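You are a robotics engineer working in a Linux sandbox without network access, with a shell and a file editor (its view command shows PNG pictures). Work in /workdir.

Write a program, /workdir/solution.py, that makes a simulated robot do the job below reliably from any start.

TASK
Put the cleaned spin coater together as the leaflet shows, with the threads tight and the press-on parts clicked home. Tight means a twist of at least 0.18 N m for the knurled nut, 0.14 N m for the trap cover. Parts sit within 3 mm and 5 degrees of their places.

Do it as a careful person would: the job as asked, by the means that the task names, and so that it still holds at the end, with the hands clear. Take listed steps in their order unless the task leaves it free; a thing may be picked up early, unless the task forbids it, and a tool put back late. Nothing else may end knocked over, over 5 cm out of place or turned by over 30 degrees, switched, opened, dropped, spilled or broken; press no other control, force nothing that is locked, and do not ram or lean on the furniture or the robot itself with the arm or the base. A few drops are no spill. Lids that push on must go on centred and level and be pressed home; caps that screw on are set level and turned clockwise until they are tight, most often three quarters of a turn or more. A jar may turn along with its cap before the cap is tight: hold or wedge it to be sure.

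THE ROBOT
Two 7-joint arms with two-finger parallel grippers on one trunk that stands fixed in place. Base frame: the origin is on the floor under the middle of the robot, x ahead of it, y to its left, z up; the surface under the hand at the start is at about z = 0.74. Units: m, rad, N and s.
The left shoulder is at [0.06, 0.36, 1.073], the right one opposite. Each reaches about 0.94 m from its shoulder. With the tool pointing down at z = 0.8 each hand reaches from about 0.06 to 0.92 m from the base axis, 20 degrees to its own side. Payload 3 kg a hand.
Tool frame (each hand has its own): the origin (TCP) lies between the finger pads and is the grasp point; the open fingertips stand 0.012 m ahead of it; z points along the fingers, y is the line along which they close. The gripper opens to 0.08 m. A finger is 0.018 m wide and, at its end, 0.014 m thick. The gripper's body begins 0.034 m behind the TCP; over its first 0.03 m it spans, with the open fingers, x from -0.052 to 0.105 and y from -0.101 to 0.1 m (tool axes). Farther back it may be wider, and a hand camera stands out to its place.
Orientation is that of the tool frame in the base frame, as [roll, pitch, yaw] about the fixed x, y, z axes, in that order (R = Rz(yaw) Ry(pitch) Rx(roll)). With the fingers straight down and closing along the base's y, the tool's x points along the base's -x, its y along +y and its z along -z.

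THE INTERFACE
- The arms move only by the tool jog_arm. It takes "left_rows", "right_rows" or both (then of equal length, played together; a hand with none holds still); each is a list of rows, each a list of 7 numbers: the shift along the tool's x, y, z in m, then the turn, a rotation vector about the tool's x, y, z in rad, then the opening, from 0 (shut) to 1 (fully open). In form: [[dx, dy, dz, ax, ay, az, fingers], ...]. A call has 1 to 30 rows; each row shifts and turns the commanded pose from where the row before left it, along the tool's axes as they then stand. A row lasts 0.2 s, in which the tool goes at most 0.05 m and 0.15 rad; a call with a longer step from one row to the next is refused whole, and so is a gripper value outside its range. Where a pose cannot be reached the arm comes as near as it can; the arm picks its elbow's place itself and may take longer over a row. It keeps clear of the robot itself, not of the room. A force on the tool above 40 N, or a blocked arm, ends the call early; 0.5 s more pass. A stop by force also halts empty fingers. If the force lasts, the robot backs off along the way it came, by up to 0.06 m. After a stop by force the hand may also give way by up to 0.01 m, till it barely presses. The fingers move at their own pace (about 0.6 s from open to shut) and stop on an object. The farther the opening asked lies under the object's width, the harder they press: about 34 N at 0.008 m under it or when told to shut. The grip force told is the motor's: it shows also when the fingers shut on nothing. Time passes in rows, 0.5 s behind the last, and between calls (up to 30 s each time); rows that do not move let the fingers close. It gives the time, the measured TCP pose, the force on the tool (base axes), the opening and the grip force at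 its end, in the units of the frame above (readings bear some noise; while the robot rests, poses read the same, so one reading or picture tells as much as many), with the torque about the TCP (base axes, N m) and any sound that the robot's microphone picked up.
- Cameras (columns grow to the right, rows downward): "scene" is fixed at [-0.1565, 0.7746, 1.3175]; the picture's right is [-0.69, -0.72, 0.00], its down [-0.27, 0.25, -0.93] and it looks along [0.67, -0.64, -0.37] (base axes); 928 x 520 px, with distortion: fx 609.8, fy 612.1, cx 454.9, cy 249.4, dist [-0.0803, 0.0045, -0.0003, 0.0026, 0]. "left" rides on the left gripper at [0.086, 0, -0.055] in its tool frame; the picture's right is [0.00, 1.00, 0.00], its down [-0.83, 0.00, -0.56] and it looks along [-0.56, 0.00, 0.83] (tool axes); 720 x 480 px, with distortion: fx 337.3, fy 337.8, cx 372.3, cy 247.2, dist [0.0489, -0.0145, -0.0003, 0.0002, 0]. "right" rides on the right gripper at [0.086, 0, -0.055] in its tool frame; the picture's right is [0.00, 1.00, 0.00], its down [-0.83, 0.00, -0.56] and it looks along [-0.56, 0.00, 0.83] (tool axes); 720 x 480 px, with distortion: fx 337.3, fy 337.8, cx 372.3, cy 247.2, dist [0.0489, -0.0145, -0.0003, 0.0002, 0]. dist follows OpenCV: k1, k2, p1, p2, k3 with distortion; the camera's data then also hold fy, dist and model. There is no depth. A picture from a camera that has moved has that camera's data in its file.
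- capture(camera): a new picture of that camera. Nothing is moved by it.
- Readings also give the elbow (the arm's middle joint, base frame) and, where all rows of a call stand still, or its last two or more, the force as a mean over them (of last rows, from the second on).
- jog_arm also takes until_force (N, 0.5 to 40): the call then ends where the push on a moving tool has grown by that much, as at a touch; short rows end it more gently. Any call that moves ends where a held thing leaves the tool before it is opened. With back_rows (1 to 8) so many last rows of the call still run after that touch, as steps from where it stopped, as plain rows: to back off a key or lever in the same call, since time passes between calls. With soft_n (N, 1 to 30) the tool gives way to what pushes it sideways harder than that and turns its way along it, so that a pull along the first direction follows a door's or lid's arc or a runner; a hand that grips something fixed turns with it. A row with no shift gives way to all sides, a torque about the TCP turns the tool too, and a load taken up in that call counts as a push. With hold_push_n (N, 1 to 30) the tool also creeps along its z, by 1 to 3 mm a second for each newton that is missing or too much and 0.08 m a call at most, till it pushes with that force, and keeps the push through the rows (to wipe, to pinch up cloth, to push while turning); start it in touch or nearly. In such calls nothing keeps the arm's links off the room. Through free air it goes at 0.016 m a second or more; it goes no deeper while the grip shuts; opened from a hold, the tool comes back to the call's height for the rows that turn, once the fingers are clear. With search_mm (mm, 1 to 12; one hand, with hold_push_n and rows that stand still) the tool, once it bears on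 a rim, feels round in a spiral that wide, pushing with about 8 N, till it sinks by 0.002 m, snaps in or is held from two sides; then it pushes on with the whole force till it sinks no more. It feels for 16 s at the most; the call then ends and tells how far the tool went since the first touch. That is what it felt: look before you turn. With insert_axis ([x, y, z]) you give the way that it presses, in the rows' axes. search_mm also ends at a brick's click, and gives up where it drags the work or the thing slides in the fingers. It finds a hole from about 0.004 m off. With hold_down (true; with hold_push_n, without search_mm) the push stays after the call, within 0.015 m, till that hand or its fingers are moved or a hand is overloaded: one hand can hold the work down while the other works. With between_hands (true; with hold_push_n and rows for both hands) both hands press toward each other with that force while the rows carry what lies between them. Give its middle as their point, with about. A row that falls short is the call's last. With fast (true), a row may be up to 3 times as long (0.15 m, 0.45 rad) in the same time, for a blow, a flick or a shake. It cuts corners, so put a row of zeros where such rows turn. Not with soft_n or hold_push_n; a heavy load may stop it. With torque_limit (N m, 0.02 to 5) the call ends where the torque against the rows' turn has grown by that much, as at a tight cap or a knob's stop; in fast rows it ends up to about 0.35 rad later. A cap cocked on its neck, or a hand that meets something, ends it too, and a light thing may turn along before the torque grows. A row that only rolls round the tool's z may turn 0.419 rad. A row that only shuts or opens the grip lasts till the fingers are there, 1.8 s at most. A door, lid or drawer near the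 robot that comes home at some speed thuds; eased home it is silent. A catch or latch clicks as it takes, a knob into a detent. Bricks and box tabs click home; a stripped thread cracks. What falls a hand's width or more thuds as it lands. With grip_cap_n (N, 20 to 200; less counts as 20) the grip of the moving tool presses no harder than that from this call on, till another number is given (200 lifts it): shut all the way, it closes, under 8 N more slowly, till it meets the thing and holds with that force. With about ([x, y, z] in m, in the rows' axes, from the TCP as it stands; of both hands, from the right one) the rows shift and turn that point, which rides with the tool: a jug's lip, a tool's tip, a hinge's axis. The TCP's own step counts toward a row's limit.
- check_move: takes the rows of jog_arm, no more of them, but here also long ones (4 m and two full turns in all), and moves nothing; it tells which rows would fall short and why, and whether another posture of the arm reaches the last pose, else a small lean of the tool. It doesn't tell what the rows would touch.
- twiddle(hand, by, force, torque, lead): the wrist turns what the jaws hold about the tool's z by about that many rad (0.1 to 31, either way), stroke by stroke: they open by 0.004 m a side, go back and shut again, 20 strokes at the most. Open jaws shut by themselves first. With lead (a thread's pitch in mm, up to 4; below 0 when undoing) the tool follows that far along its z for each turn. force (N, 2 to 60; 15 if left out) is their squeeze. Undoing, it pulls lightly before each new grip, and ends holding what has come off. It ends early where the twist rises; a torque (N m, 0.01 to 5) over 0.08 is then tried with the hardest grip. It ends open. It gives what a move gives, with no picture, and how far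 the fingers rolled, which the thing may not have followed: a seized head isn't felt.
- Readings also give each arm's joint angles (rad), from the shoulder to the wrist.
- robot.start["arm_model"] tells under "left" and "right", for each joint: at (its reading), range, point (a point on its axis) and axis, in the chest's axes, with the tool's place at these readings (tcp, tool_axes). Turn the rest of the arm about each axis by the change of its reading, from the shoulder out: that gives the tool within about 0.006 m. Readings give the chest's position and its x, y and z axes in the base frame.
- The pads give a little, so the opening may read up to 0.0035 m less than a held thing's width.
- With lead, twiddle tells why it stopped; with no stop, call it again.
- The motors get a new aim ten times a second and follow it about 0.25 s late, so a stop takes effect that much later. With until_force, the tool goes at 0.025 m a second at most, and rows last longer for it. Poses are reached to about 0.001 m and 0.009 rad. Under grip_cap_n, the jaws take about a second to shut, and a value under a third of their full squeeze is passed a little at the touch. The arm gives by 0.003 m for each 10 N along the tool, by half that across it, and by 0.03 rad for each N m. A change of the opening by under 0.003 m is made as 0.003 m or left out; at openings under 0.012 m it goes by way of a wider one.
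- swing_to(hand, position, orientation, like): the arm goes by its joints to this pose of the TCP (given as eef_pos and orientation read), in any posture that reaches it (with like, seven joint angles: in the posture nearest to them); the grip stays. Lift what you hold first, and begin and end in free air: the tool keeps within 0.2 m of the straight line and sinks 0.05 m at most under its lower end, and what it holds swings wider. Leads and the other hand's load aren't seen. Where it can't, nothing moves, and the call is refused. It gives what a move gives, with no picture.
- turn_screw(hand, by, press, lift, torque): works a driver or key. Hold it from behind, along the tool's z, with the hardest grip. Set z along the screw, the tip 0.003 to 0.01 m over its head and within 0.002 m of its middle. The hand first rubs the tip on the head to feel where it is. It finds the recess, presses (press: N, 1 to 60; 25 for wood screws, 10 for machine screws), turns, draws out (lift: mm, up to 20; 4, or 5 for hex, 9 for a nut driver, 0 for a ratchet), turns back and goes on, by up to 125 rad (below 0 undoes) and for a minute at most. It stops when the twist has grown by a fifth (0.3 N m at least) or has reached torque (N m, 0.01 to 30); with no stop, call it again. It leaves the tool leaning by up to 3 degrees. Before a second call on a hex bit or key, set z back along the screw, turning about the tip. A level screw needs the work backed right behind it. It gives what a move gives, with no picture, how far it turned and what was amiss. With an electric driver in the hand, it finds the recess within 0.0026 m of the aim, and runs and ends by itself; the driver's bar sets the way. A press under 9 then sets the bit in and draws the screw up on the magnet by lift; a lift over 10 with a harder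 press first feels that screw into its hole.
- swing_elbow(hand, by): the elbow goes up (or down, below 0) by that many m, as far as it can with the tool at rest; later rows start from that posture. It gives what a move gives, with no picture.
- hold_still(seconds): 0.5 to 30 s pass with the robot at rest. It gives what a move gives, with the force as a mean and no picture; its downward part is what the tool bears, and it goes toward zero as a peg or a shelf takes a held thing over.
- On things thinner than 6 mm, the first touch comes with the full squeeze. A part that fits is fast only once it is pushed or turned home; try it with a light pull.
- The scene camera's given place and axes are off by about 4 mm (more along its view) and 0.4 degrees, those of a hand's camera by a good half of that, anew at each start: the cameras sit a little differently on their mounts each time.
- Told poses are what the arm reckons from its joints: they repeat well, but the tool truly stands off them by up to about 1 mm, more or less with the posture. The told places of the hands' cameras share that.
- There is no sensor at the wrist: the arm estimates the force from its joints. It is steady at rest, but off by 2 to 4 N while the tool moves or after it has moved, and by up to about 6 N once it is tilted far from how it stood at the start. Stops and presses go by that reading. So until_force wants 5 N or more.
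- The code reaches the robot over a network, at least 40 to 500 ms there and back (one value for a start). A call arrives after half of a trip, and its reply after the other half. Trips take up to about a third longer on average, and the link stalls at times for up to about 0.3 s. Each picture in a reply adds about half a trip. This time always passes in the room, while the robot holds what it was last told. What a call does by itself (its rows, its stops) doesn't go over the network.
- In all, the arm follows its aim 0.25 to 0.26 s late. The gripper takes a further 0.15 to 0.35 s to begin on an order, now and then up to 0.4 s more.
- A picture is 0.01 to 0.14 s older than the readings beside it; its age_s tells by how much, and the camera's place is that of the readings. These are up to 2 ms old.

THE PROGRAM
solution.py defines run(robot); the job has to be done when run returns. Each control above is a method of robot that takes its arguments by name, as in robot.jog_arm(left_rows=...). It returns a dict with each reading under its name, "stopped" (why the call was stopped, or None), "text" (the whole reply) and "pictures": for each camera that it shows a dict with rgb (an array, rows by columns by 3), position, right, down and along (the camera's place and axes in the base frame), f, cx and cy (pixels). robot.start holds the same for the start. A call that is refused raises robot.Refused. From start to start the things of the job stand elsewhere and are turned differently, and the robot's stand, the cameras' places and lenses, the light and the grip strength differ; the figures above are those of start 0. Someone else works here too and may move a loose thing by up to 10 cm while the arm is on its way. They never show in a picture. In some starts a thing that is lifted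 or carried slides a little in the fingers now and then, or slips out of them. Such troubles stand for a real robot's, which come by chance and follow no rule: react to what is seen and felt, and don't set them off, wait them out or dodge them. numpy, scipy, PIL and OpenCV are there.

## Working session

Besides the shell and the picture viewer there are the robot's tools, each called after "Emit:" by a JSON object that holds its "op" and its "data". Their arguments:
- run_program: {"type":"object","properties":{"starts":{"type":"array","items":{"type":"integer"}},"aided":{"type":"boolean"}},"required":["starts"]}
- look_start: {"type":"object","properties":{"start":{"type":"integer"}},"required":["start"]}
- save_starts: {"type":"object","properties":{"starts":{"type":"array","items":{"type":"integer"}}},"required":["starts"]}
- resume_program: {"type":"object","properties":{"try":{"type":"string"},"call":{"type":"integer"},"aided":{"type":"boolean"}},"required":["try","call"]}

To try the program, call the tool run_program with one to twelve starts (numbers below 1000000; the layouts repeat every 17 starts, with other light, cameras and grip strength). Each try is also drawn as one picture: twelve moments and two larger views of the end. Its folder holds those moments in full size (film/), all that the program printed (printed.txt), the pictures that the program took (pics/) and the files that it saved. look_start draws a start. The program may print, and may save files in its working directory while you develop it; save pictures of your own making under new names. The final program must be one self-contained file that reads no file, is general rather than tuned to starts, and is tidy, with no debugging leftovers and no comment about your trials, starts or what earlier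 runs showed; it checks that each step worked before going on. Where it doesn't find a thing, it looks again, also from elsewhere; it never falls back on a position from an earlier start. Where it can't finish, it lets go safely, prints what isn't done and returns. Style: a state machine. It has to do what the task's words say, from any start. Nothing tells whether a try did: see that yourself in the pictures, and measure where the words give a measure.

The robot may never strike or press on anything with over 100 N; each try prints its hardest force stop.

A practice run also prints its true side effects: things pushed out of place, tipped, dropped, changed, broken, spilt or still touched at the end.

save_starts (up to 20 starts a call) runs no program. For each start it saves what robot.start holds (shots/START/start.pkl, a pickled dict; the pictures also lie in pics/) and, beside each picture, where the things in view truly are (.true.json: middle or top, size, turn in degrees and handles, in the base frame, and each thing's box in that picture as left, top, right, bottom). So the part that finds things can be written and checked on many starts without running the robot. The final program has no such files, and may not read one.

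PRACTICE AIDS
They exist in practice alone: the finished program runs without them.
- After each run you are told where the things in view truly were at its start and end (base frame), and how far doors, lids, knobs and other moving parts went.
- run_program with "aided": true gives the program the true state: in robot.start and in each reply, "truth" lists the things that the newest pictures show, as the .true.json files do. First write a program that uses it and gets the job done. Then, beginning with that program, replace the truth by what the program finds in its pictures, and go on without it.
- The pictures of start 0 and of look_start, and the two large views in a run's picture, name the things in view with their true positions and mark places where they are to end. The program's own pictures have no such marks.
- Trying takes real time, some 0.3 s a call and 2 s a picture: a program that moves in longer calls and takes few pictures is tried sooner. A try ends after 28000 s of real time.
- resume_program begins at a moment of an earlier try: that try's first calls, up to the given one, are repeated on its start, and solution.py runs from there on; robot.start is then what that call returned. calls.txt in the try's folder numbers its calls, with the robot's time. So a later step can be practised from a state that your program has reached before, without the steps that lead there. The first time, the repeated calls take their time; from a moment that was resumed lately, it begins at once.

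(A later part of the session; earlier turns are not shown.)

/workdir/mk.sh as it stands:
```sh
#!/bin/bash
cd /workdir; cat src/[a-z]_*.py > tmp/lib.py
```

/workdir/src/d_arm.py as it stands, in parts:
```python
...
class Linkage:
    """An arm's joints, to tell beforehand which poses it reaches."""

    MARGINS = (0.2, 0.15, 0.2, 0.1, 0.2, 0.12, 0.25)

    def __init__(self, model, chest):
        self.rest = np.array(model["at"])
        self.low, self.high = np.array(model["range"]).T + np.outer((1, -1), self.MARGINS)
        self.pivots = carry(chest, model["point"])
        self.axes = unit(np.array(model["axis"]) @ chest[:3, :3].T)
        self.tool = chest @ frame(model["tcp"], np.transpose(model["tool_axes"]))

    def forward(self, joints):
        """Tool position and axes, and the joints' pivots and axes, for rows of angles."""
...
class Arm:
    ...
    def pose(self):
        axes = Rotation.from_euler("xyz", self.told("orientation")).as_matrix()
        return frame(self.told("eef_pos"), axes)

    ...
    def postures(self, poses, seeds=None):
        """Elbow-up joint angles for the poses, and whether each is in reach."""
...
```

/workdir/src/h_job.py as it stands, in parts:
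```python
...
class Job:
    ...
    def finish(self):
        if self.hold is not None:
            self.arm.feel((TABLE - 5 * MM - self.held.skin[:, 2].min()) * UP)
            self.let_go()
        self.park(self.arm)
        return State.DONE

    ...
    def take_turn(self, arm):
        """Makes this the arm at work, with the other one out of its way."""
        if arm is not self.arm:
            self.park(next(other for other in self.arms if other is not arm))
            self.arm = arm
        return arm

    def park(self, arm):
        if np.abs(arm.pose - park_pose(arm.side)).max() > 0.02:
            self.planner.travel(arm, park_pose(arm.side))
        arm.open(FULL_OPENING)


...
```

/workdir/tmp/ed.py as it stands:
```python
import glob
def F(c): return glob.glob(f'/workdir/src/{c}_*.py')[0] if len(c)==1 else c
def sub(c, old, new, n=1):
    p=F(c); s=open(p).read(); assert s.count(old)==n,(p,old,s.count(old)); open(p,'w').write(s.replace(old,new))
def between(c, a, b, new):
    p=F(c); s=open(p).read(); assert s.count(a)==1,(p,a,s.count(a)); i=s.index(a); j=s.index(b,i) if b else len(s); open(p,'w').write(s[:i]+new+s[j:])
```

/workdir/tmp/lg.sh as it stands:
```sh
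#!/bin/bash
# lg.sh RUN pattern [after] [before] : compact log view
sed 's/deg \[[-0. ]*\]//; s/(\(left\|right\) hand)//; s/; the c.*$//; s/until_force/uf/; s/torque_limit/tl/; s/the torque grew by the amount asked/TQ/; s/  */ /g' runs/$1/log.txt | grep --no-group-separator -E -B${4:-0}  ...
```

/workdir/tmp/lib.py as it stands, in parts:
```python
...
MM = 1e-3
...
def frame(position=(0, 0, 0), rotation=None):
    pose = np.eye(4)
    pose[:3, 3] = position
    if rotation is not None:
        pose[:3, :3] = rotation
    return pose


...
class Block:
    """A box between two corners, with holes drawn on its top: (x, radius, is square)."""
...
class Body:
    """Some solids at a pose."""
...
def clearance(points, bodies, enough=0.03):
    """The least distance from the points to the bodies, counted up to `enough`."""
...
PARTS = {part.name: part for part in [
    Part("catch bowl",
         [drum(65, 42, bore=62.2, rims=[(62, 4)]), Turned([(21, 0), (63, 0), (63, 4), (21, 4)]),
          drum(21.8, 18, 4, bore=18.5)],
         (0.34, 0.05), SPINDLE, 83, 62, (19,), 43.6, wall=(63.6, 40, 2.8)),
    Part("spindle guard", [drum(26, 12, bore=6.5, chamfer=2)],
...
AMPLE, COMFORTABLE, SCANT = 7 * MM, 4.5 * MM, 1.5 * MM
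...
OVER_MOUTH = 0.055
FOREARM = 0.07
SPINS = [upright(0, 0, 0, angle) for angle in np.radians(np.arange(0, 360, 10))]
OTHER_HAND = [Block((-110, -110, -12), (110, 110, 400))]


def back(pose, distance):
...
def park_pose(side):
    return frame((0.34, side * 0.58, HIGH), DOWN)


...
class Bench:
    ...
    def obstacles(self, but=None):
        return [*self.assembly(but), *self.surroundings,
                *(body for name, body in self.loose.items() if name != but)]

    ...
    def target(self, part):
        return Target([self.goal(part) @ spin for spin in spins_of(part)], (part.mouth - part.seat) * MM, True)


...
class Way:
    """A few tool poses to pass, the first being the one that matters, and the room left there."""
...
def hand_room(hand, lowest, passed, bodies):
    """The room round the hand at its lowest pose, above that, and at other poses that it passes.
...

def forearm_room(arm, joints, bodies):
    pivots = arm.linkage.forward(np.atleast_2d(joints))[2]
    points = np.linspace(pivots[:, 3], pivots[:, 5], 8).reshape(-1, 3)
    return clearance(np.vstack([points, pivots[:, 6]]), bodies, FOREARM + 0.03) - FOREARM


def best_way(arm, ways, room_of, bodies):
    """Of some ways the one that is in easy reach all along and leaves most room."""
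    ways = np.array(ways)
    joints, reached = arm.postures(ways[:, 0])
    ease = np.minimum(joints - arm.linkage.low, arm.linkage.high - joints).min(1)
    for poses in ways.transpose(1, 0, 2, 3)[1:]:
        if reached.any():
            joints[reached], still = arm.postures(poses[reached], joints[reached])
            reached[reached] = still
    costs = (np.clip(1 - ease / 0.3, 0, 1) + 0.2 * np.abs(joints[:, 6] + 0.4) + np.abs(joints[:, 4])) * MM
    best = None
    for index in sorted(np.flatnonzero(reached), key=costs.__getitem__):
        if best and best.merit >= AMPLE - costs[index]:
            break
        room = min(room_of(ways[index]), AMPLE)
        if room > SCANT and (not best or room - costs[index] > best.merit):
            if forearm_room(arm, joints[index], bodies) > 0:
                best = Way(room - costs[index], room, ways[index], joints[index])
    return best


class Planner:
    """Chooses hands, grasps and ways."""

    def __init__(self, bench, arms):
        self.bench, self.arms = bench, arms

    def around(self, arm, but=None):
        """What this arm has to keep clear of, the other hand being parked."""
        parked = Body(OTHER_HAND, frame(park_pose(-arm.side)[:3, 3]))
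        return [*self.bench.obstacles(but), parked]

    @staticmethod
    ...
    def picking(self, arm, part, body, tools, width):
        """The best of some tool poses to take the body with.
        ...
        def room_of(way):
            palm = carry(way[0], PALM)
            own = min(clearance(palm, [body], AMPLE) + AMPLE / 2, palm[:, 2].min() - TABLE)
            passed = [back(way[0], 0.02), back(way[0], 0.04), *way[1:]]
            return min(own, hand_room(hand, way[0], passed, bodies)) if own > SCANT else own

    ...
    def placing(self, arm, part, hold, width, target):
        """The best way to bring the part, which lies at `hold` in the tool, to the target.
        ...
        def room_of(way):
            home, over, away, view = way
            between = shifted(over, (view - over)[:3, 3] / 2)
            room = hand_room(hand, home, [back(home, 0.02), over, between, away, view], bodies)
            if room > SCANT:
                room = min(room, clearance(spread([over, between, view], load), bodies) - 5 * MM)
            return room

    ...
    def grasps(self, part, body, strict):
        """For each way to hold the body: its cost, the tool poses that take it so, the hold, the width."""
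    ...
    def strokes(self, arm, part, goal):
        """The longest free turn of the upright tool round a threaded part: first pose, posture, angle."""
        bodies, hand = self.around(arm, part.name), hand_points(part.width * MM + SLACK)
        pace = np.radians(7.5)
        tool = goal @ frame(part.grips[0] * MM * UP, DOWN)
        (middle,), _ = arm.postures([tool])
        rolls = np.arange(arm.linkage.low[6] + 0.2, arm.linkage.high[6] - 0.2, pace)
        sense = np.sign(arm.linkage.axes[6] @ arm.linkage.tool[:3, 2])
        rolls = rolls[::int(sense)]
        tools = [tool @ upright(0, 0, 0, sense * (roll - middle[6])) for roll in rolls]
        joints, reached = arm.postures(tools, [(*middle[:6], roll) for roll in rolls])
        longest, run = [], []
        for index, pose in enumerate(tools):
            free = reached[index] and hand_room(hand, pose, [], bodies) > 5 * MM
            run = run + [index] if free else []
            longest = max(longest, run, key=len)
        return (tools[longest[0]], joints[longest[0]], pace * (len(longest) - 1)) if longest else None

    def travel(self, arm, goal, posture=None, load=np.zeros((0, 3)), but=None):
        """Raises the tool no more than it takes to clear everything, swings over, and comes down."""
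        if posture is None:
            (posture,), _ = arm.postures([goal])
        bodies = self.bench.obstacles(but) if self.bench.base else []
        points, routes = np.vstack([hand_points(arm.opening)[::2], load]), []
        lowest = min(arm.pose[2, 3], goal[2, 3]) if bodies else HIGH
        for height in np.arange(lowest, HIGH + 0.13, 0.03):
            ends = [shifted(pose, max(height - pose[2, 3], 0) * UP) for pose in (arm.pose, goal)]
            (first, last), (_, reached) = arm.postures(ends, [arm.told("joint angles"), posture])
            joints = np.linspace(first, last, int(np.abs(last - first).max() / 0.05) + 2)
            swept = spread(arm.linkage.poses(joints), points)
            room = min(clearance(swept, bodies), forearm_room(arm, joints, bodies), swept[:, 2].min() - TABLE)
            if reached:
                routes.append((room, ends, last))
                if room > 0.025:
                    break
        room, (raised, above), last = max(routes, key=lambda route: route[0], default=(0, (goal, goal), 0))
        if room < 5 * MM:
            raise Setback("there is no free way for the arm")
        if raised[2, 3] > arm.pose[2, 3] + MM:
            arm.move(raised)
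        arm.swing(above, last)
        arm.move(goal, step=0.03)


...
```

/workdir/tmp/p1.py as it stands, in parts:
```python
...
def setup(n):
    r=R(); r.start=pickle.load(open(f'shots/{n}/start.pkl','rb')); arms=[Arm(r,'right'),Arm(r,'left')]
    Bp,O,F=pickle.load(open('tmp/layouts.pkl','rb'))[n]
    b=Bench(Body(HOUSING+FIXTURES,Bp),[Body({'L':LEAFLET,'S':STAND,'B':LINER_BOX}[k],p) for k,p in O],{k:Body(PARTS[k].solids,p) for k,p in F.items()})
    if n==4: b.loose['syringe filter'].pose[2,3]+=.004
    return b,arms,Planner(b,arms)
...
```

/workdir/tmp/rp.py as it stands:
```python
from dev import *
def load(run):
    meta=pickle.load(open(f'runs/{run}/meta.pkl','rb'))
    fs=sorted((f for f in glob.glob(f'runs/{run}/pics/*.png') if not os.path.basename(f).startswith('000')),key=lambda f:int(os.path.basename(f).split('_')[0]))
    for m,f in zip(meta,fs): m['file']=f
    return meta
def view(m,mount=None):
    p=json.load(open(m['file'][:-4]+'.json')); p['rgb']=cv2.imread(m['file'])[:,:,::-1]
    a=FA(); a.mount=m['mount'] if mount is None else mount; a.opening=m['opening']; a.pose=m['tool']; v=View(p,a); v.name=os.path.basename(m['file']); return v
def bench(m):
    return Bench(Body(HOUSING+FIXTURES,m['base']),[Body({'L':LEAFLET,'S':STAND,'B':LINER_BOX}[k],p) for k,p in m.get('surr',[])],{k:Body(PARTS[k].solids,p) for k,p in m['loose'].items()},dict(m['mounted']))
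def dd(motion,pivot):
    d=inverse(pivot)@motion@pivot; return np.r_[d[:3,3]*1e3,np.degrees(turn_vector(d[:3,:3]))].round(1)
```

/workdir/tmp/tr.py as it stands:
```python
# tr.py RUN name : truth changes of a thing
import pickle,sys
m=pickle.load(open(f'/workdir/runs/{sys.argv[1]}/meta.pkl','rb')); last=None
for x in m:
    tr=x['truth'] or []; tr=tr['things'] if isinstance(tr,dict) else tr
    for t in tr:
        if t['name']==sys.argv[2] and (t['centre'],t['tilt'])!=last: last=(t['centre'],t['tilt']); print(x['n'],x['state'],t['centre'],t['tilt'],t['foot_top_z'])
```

View /workdir/tmp/a.png

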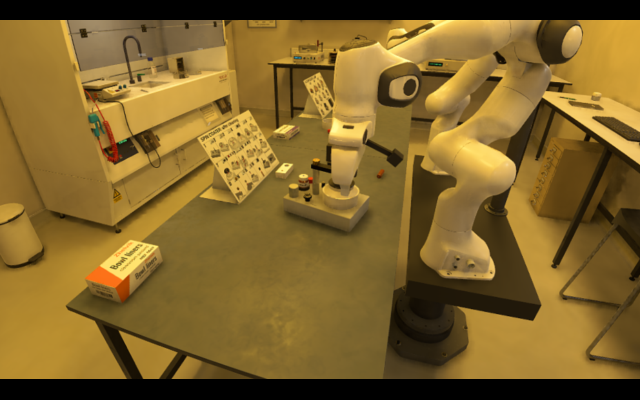

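```bash
cd /workdir
cd tmp && python3 - <<'EOF'
from ed import *
sub('d','MARGINS = (0.2, 0.15, 0.2, 0.1, 0.2, 0.12, 0.25)','MARGINS = (0.2, 0.15, 0.2, 0.58, 0.2, 0.12, 0.25), (-0.2, -0.15, -0.2, -0.07, -0.2, -0.12, -0.25)')
sub('d','np.array(model["range"]).T + np.outer((1, -1), self.MARGINS)','np.array(model["range"]).T + self.MARGINS')
sub('g','FOREARM = 0.07\n','FOREARM = 0.068\n')
sub('g','OTHER_HAND = [Block((-110, -110, -12), (110, 110, 400))]\n','OTHER_HAND = [Block((-110, -110, -12), (110, 110, 400))]\nOTHER_SHOULDER = [Block((-110, -110, -330), (110, 110, 400))]\n')
sub('g','''        parked = Body(OTHER_HAND, frame(park_pose(-arm.side)[:3, 3]))
        return [*self.bench.obstacles(but), parked]
''','''        other = self.other(arm)
        return [*self.bench.obstacles(but), Body(OTHER_HAND, frame(park_pose(other.side)[:3, 3])),
                Body(OTHER_SHOULDER, frame(other.linkage.pivots[0]))]
''')
sub('g','''    def around(self, arm''','''    def other(self, arm):
        return self.arms[arm is self.arms[0]]

    def around(self, arm''')
between('g','def forearm_room','class Planner','''def forearm_room(arm, joints, bodies):
    """The room round the forearm and the wrist in each of some postures."""
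    _, _, pivots, axes = arm.linkage.forward(np.atleast_2d(joints))
    points = [*np.linspace(pivots[:, 3], pivots[:, 5], 14), pivots[:, 6],
              *(pivots[:, 5] + side * 0.055 * axes[:, 5] for side in (-1, 1))]
    return clearance(np.vstack(points), bodies, FOREARM + 0.03) - FOREARM


def best_way(arm, ways, room_of, bodies):
    """Of some ways the one that is in easy reach all along and leaves most room."""
    ways = np.array(ways)
    first, reached = arm.postures(ways[:, 0])
    joints = [first]
    for poses in ways.transpose(1, 0, 2, 3)[1:]:
        joints.append(joints[-1].copy())
        if reached.any():
            joints[-1][reached], still = arm.postures(poses[reached], joints[-1][reached])
            reached[reached] = still
    joints = np.stack(joints, 1)
    ease = np.minimum(joints - arm.linkage.low, arm.linkage.high - joints).min((1, 2))
    costs = (np.clip(1 - ease / 0.2, 0, 1) + 0.2 * np.abs(first[:, 6] + 0.4) + np.abs(first[:, 4])) * MM
    best = None
    for index in sorted(np.flatnonzero(reached), key=costs.__getitem__):
        if best and best.merit >= AMPLE - costs[index]:
            break
        room = min(forearm_room(arm, joints[index], bodies), AMPLE)
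        room = min(room, room_of(ways[index])) if room > SCANT else room
        if room > SCANT and (not best or room - costs[index] > best.merit):
            best = Way(room - costs[index], room, ways[index], joints[index, -1])
    return best


''')
sub('g','''            free = reached[index] and hand_room(hand, pose, [], bodies) > 5 * MM
''','''            free = reached[index] and min(hand_room(hand, pose, [], bodies),
                                          forearm_room(arm, joints[index], bodies)) > 5 * MM
''')
sub('g','bodies = self.bench.obstacles(but) if self.bench.base else []','bodies = self.around(arm, but) if self.bench.base else []')
sub('h','self.park(next(other for other in self.arms if other is not arm))','self.park(self.arm)')
EOF
cd ..; ./mk.sh; cat > tmp/q3.py <<'EOF'
import os; os.chdir('/workdir')
from rp import *
from p1 import setup
M=load('019_start52'); m=[x for x in M if x['part']=='syringe filter'][-1]; b0,arms,pl=setup(1); b=bench(m); pl.bench=b
b.mounted['syringe filter']=PARTS['syringe filter'].home; del b.loose['syringe filter']
part=PARTS['resist syringe']; body=b.loose[part.name]; print(body.centre,body.pose[:3,2],b0.loose[part.name].pose[:3,2],[s.centre for s in b.surroundings]); tg=b.target(part)
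for cost,tools,hold,width in list(pl.grasps(part,body,True))[:12]:
    o=[]
    for arm in arms:
        J,ok=arm.postures(tools); p=pl.picking(arm,part,body,tools,width); w=pl.placing(arm,part,hold,width,tg)
        o.append('%s %s %s %s %s'%(arm.hand[0],ok[0],J[0].round(1) if arm.hand=='right' else '',p and round(p.room*1e3,1),w and round(w.room*1e3,1)))
    print(round(np.degrees(np.arcsin(tools[0][2,0]))),len(tools),*o)
EOF
python3 tmp/q3.py; W=150 tmp/lg.sh 019_start57 'NOTE' 0 5 | cut -c1-130
```

```text
[1.02 0.84 0.75] [-1.   -0.05  0.  ] [-0.15 -0.99  0.  ] [array([0.91, 0.05, 0.88]), array([ 0.76, -0.06,  0.75]), array([0.95, 0.73, 0.77])]
0 1 r False [0.6 1.6 0.3 0.7 1.7 2.9 1.8] None 7.0 l False  None 7.0
0 1 r False [ 0.6  1.6  0.3  0.7  1.8  2.9 -0.1] None None l False  None None
0 1 r False [0.6 1.6 0.3 0.7 1.7 2.9 1.8] None 7.0 l False  None 7.0
15 1 r False [1.5 1.6 0.4 0.7 2.3 1.8 1.8] None 7.0 l False  None 7.0
-15 1 r False [ 0.5  1.5 -1.1  1.3 -2.6  2.2 -3.2] None 7.0 l False  None 7.0
0 1 r False [ 0.6  1.6  0.3  0.7  1.7  2.9 -0.1] None 7.0 l False  None 7.0
0 1 r False [0.6 1.6 0.3 0.7 1.7 2.9 1.8] None 6.1 l False  None 7.0
15 1 r False [ 0.5  1.6 -1.6  0.7 -2.7  1.1 -3.4] None 7.0 l False  None 7.0
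-15 1 r False [1.4 1.5 1.1 1.3 2.6 2.2 1.8] None None l False  None None
25 1 r False [1.5 1.6 0.3 0.7 2.2 1.7 1.8] None 2.0 l False  None 4.7
-25 1 r False [ 1.1  1.4 -1.   1.3 -2.7  1.4 -3.1] None 7.0 l False  None 7.0
15 1 r False [1.5 1.6 0.4 0.7 2.3 1.8 1.8] None 7.0 l False  None 7.0
 fit refit d [-0.2 -0. 0. ] sup 0.91 n 319
 mounted medium chuck [-0.1 0.2 0.3] 
CHOOSE medium chuck t=670 call=460 pic=95
 plan right tilt 15 room 7.0 post sleeve final True q [ 0.1 1.2 -0. 0.6 -0.1 1.5 -0.6] cpu 0
APPROACH post sleeve t=670 call=460 pic=95
 !!NOTE post sleeve approach there is no free way for the arm
```

```bash
cd /workdir; wc -l src/*.py; ls; ls tmp | head -80
```

```text
   71 src/a_geometry.py
  155 src/b_solids.py
  120 src/c_catalogue.py
  220 src/d_arm.py
  228 src/e_vision.py
  182 src/f_finder.py
  364 src/g_planner.py
  409 src/h_job.py
 1749 total
build.sh
devsrc
mk.sh
mkdev.sh
pics
runs
shots
solution.py
src
start0
tmp
a.png
b.png
ba.py
base_explore.py
cam.py
coll.py
dev.py
ed.py
exp1.py
f1.py
f2.pkl
f2.py
f3.py
f4.py
f5.py
f6.py
f7.py
h1.py
layouts.pkl
leaf0.png
leaf1.png
leaf2.png
lg.sh
lib.py
m1.py
m2.py
m3.py
meas.py
mont.py
o1.py
o1.txt
o2.py
o2.txt
o3.py
o4.py
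o5.py
o6.py
o7.py
o8.py
p1.py
p1a.txt
p1b.txt
p2.py
p3.py
p4.py
q1.py
q2.py
q3.py
rp.py
run1.py
sheet.py
sheet0.png
sheet1.png
sheet2.png
sheet3.png
sheet4.png
sheet5.png
t1.py
t2.py
tr.py
truth.py
v.py
w.py
```

```bash
cd /workdir; cat src/a_geometry.py src/b_solids.py src/c_catalogue.py
```

```text
import itertools
from collections import Counter
from dataclasses import dataclass, field, replace
from enum import Enum, auto

import cv2
import numpy as np
from scipy import fft
from scipy.spatial.transform import Rotation

MM = 1e-3
UP = np.array([0.0, 0.0, 1.0])


# --------------------------------------------------------------------------------------
# Frames
# --------------------------------------------------------------------------------------

def turn(vector):
    """Rotation matrix of a rotation vector."""
    return cv2.Rodrigues(np.asarray(vector, float))[0]


def turn_vector(matrix):
    return Rotation.from_matrix(matrix).as_rotvec()


def frame(position=(0, 0, 0), rotation=None):
    pose = np.eye(4)
    pose[:3, 3] = position
    if rotation is not None:
        pose[:3, :3] = rotation
    return pose


def upright(x, y, z, yaw=0.0):
    return frame((x, y, z), turn(yaw * UP))


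def shifted(pose, shift):
    return frame(pose[:3, 3] + shift, pose[:3, :3])


def inverse(pose):
    return frame(-pose[:3, 3] @ pose[:3, :3], pose[:3, :3].T)


def carry(pose, points):
    """Points given in the frame `pose`, expressed in its parent frame."""
    return np.asarray(points) @ pose[:3, :3].T + pose[:3, 3]


def unit(vectors):
    return vectors / np.maximum(np.linalg.norm(vectors, axis=-1, keepdims=True), 1e-12)


def wrap(angle):
    return (angle + np.pi) % (2 * np.pi) - np.pi


def heading(pose):
    return np.arctan2(pose[1, 0], pose[0, 0])


def angle_between(a, b):
    return np.arctan2(np.linalg.norm(np.cross(a, b)), np.dot(a, b))


def turn_onto(a, b):
    """The smallest rotation that takes direction a to direction b."""
    return turn(unit(np.cross(a, b)) * angle_between(a, b))


# --------------------------------------------------------------------------------------
# Solids. They are described in mm and answer in m.
# --------------------------------------------------------------------------------------

def circle(radius, centre):
    """Points and tangents along a level circle."""
    angles = np.linspace(0, 2 * np.pi, int(np.clip(radius / MM * 4, 16, 96)), endpoint=False)
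    ring = np.c_[np.cos(angles), np.sin(angles), np.zeros_like(angles)]
    return centre + radius * ring, np.cross(UP, ring)


def segment(start, end):
    """Points and tangents along a straight edge."""
    count = int(np.clip(np.linalg.norm(end - start) / (1.6 * MM), 2, 50))
    along = (np.arange(count)[:, None] + 0.5) / count
    return start + along * (end - start), np.tile(unit(end - start), (count, 1))


def joined(curves):
    return tuple(np.vstack([np.zeros((0, 3))] + [curve[i] for curve in curves]) for i in (0, 1))


class Turned:
    """A body of revolution about z.

    `section` lists the corners (radius, height) of its cut, counter-clockwise, `rims`
    the circles (radius, height) that show as edges, and `marks` those seen only from near.
    """

    CELL = 0.2 * MM
    MARGIN = 3 * MM
    NEAR = 0.22

    def __init__(self, section, rims=(), marks=(), at=(0, 0)):
        self.section = np.array(section, float) * MM
        self.origin = np.array([*at, 0]) * MM
        self.rims, self.marks = (joined([circle(r * MM, self.origin + h * MM * UP) for r, h in circles])
                                 for circles in (rims, marks))
        self.skin = joined([circle(r, self.origin + h * UP) for r, h in self.section])[0][::3]
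        (_, low), (radius, high) = self.section.min(0), self.section.max(0)
        self.centre = self.origin + (low + high) / 2 * UP
        self.reach = np.hypot(radius, (high - low) / 2)
        self.corner = np.array([0, low - self.MARGIN])
        size = (np.array([radius, high]) + self.MARGIN - self.corner) / self.CELL
        inside = np.zeros(size[::-1].astype(int) + 1, np.uint8)
        cv2.fillPoly(inside, [np.rint((self.section - self.corner) / self.CELL).astype(int)], 1)
        self.table = self.CELL * (cv2.distanceTransform(1 - inside, cv2.DIST_L2, 0)
                                  - cv2.distanceTransform(inside, cv2.DIST_L2, 0))

    def distance(self, points):
        offset = points - self.origin
        cell = (np.c_[np.hypot(offset[:, 0], offset[:, 1]), offset[:, 2]] - self.corner) / self.CELL
        near = np.clip(cell, 0, np.array(self.table.shape[::-1]) - 1)
        column, row = np.rint(near).astype(int).T
        return self.table[row, column] + np.linalg.norm(cell - near, axis=1) * self.CELL

    def edges(self, eye):
        """The rims, and the outline of the outer walls as seen from `eye`."""
        curves = [self.rims] + [self.marks] * bool(np.linalg.norm(eye - self.centre) < self.NEAR)
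        x, y, z = eye - self.origin
        for low, high in zip(self.section, np.roll(self.section, -1, 0)):
            spread, rise = high - low
            cosine = (low[0] * rise + spread * (z - low[1])) / max(rise * np.hypot(x, y), 1e-9)
            if rise > 3 * MM and abs(cosine) < 0.9:
                for angle in np.arctan2(y, x) + np.array([-1, 1]) * np.arccos(cosine):
                    ends = [(r * np.cos(angle), r * np.sin(angle), h) for r, h in (low, high)]
                    curves.append(segment(*(self.origin + ends)))
        return joined(curves)


class Block:
    """A box between two corners, with holes drawn on its top: (x, radius, is square)."""

    def __init__(self, low, high, holes=(), lean=0.0):
        low, high = np.array(low) * MM, np.array(high) * MM
        self.axes = turn((0, lean, 0))
        self.half = (high - low) / 2
        self.centre = self.axes @ (low + high) / 2
        self.reach = np.linalg.norm(self.half)
        corners = np.array(list(itertools.product(*zip(low, high))))
        curves = [segment(a, b) for a, b in itertools.combinations(corners, 2)
                  if np.count_nonzero(a != b) == 1]
        for x, radius, square in holes:
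            middle = np.array([x * MM, 0, high[2]])
            ends = middle + radius * MM * np.array([(1, 1, 0), (-1, 1, 0), (-1, -1, 0), (1, -1, 0)])
            curves += (list(map(segment, ends, np.roll(ends, 1, 0))) if square
                       else [circle(radius * MM, middle)])
        self.rims = tuple(part @ self.axes.T for part in joined(curves))
        self.skin = self.rims[0][::3]

    def distance(self, points):
        beyond = np.abs((points - self.centre) @ self.axes) - self.half
        return np.linalg.norm(np.maximum(beyond, 0), axis=1) + np.minimum(beyond.max(1), 0)

    def edges(self, eye):
        return self.rims


@dataclass
class Body:
    """Some solids at a pose."""

    solids: list
    pose: np.ndarray

    @property
    def centre(self):
        return carry(self.pose, max(self.solids, key=lambda solid: solid.reach).centre)

    @property
    def skin(self):
        """Points on its edges, to stand for it in tests of room."""
        return carry(self.pose, np.vstack([solid.skin for solid in self.solids]))

    def moved(self, motion):
        return Body(self.solids, motion @ self.pose)

    def edges(self, eye):
        """Points and tangents along its edges, hidden ones included."""
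        points, tangents = joined([solid.edges(carry(inverse(self.pose), eye)) for solid in self.solids])
        return carry(self.pose, points), tangents @ self.pose[:3, :3].T

    def hides(self, points, eye):
        """For each point, whether the body stands between it and the eye."""
        points, eye = carry(inverse(self.pose), points), carry(inverse(self.pose), eye)
        rays, lengths = unit(eye - points), np.linalg.norm(eye - points, axis=1)
        hidden = np.zeros(len(points), bool)
        for solid in self.solids:
            nearest = ((solid.centre - points) * rays).sum(1)
            chord = solid.reach ** 2 + nearest ** 2 - ((solid.centre - points) ** 2).sum(1)
            chord = np.sqrt(np.maximum(chord, 0))
            travelled = np.maximum(nearest - chord, 0.8 * MM)
            limit = np.minimum(nearest + chord, lengths)
            for step in range(30):
                live = np.flatnonzero((travelled < limit) & ~hidden)
                if not live.size:
                    break
                gap = solid.distance(points[live] + rays[live] * travelled[live, None])
                hidden[live] = gap < -0.3 * MM
                travelled[live] += np.maximum(gap, (0.6 + 0.1 * step) * MM)
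        return hidden


def clearance(points, bodies, enough=0.03):
    """The least distance from the points to the bodies, counted up to `enough`."""
    least = enough
    for body in bodies:
        local = carry(inverse(body.pose), points)
        for solid in body.solids:
            near = ((local - solid.centre) ** 2).sum(1) < (solid.reach + enough) ** 2
            if near.any():
                least = min(least, solid.distance(local[near]).min())
    return least


# --------------------------------------------------------------------------------------
# The coater's parts and the things around them. Lengths are in mm, heights from the foot.
# --------------------------------------------------------------------------------------

def drum(radius, top, foot=0, bore=0, chamfer=0, rims=(), **more):
    """A cylinder or tube, with the rims that it has anyway and some more."""
    section = [(bore, foot), (radius, foot), (radius, top - chamfer), (radius - chamfer, top), (bore, top)]
    own = {(radius, foot), (radius, top - chamfer), (radius - chamfer, top), (bore, top)}
    return Turned(section, [rim for rim in sorted(own) + list(rims) if rim[0] > 0], **more)


def chuck(radius, grooves):
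    marks = [(middle + side, 22.2) for middle in grooves for side in (-0.5, 0.5)]
    return [drum(radius, 22, 15, marks=marks), drum(9.4, 15)]


TABLE = 0.74
DECK = 63
SPINDLE, POST, KNOB_SHAFT = (-58, 0), (47, 0), (110, -66)
JAR_RING, TRAP, SMALL_PEG, MEDIUM_PEG = (110, -12), (110, 58), (47, -60), (47, 62)

HOUSING = [Block((-139, -89, 6), (139, 89, DECK - 0.5))]
FIXTURES = [
    drum(18, 83, DECK, at=SPINDLE, chamfer=2), drum(5.9, 95, 83, at=SPINDLE),
    drum(4, 108, 95, at=SPINDLE, chamfer=1), drum(12.9, 113, DECK, at=POST),
    Block((42, -5, 113), (52, 5, 187)), drum(4, 203.5, 187, at=POST, chamfer=1),
    drum(24, 75, DECK, bore=21, rims=[(21, DECK)], at=JAR_RING),
    drum(14.4, 71.3, DECK, at=TRAP),
    drum(2.9, 85.6, 72, at=TRAP, chamfer=0.8), drum(7, 65, DECK, at=KNOB_SHAFT),
    drum(2.9, 77, 65, at=KNOB_SHAFT, chamfer=0.8),
    drum(4, 75, DECK, at=SMALL_PEG, chamfer=1), drum(4, 75, DECK, at=MEDIUM_PEG, chamfer=1)]

LEAFLET = [Block((0, -210, 0), (1, 210, 312), lean=np.radians(29))]
LEAFLET_FOOT = [Block((0, -210, 0), (1, 210, 1))]
BESIDE_LEAFLET = [Block((0, low, 0), (1, low + 100, 1)) for low in (-320, 220)]
STAND = [Block((-54, -24, 0), (54, 24, 27))]
LINER_BOX = [Block((-90, -54.5, 0), (90, 54.5, 60))]


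@dataclass(eq=False)
class Part:
    """A part, where it belongs and how it is handled."""

    name: str
    solids: list
    tint: tuple           # how much lighter and redder than the table it looks
    place: tuple          # in the base's frame
    mouth: float          # height of its foot over the table as it meets what takes it
    seat: float           # the same when it is home
    grips: tuple          # heights over its foot at which the fingers may take it
    width: float          # between the fingers
    host: str = None      # the part that takes it, if not the base
    rests: float = None   # height of its foot before it is pressed or screwed home
    wall: tuple = None    # radius, height and thickness of a wall that may be pinched
    clicks: bool = False
    pitch: float = 0.0
    tight: float = 0.0    # N m
    offsets: tuple = ()   # places along a bar at which it may be taken

    def __post_init__(self):
        self.rests = self.rests or self.seat
        self.home = frame(np.array([*self.place, self.seat]) * MM)

    @property
    def radius(self):
        return np.linalg.norm(Body(self.solids, np.eye(4)).skin[:, :2], axis=1).max()


PARTS = {part.name: part for part in [
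    Part("catch bowl",
         [drum(65, 42, bore=62.2, rims=[(62, 4)]), Turned([(21, 0), (63, 0), (63, 4), (21, 4)]),
          drum(21.8, 18, 4, bore=18.5)],
         (0.34, 0.05), SPINDLE, 83, 62, (19,), 43.6, wall=(63.6, 40, 2.8)),
    Part("spindle guard", [drum(26, 12, bore=6.5, chamfer=2)],
         (0.75, -0.15), SPINDLE, 87, 75.3, (14,), 52),
    Part("large chuck", chuck(25, (7.5, 14.9, 21.2)),
         (-0.6, 0.04), SPINDLE, 108, 95.6, (22,), 50, rests=97.3, clicks=True),
    Part("fragment adapter", [drum(28.8, 10, bore=2.5, marks=[(4.3, 10.7), (5.9, 10.7)])],
         (0.6, -0.07), SPINDLE, 118, 111.6, (13.5,), 57.6, host="large chuck"),
    Part("splash ring",
         [Turned([(58, 0), (61.5, 0), (61.5, 7), (67, 7), (67, 10), (62, 10), (45.5, 26), (45.5, 39),
                  (42, 39), (42, 23), (58, 7)], [(67, 7), (67, 10), (45.5, 26), (45.5, 39), (42, 38.5)])],
         (0.1, 0.02), SPINDLE, 104, 97.8, (), 0, host="catch bowl", wall=(43.75, 41.5, 3.5)),
    Part("lid",
         [drum(46.9, 9.5, 6, bore=8), Turned([(38, 0), (41.5, 0), (41.5, 6), (38, 6)]),
          drum(15, 26.5, 10, bore=8)],
         (-0.84, 0.1), SPINDLE, 137, 131, (24,), 30, host="splash ring"),
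    Part("speed knob", [drum(11.7, 17.6)],
         (-0.43, 0.94), KNOB_SHAFT, 77, 64.5, (16, 20), 23.4, rests=65.8, clicks=True),
    Part("waste jar",
         [Turned([(0, 0), (19, 0), (20, 1), (20, 34), (14, 40), (14, 50), (0, 50)],
                 [(19.3, 0), (20, 15.3), (20, 29), (20, 34), (14, 50)])],
         (-0.47, 0.5), JAR_RING, 75, 62.8, (32, 36), 40),
    Part("bronze element", [drum(9, 24, bore=3.4)],
         (-0.7, 0.35), TRAP, 86, 71, (20, 25), 18),
    Part("vent cap", [drum(18, 12), drum(3, 18, 12)],
         (0.7, -0.1), JAR_RING, 113, 104.5, (13.5,), 36, host="waste jar", rests=105.7, clicks=True),
    Part("trap cover", [drum(18.5, 42)],
         (0.55, -0.09), TRAP, 72, 63, (38,), 37, rests=67.5, pitch=1.5, tight=0.14),
    Part("small chuck", [drum(7.5, 22, marks=[(r, 22.2) for r in (1.7, 2.7, 4, 5, 5.9)])],
         (-0.6, 0.02), SMALL_PEG, 75, 63, (21, 26), 15),
    Part("medium chuck", chuck(16, (4.8, 9.55, 13.55)),
         (-0.3, 0.0), MEDIUM_PEG, 75, 63, (22, 26), 32),
    Part("post sleeve", [drum(12.5, 58, bore=7.8)],
         (-0.4, -0.02), POST, 187, 113, (60,), 25),
    Part("dispense arm", [Block((-119, -14, 0), (14, 14, 16), [(0, 5.3, True), (-105, 4.3, False)])],
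         (-1.4, 0.13), POST, 187, 171, (14,), 28, offsets=(-24, -8, -44, -64, -84, -104)),
    Part("knurled nut", [drum(13.3, 16, 7.5, bore=4), drum(9, 7.5, bore=4)],
         (0.4, 0.03), POST, 203.5, 187, (15,), 26.6, rests=194.5, pitch=1.25, tight=0.18),
    Part("syringe filter", [drum(3.7, 27), drum(15.1, 34, 27), drum(7.1, 44, 35, bore=3.4)],
         (0.48, 0.02), SPINDLE, 187, 160, (37.5,), 30, host="dispense arm"),
    Part("resist syringe",
         [Turned([(0, 0), (2.7, 0), (2.7, 8), (11, 12), (11, 73.6), (0, 73.6)],
                 [(2.7, 0), (11, 12), (11, 73.6)],
                 [(11, h + side) for h in (23.5, 33.5, 43.5, 53.5) for side in (-0.4, 0.4)])],
         (-0.46, 0.6), SPINDLE, 205, 197, (45, 58, 32, 66), 22, host="syringe filter", rests=199, clicks=True),
    Part("syringe head", [drum(14.5, 14.7), drum(3, 22.2, 15.5)],
         (-0.55, 0.08), SPINDLE, 271, 263, (13.5,), 29, host="resist syringe", rests=269, clicks=True)]}
```

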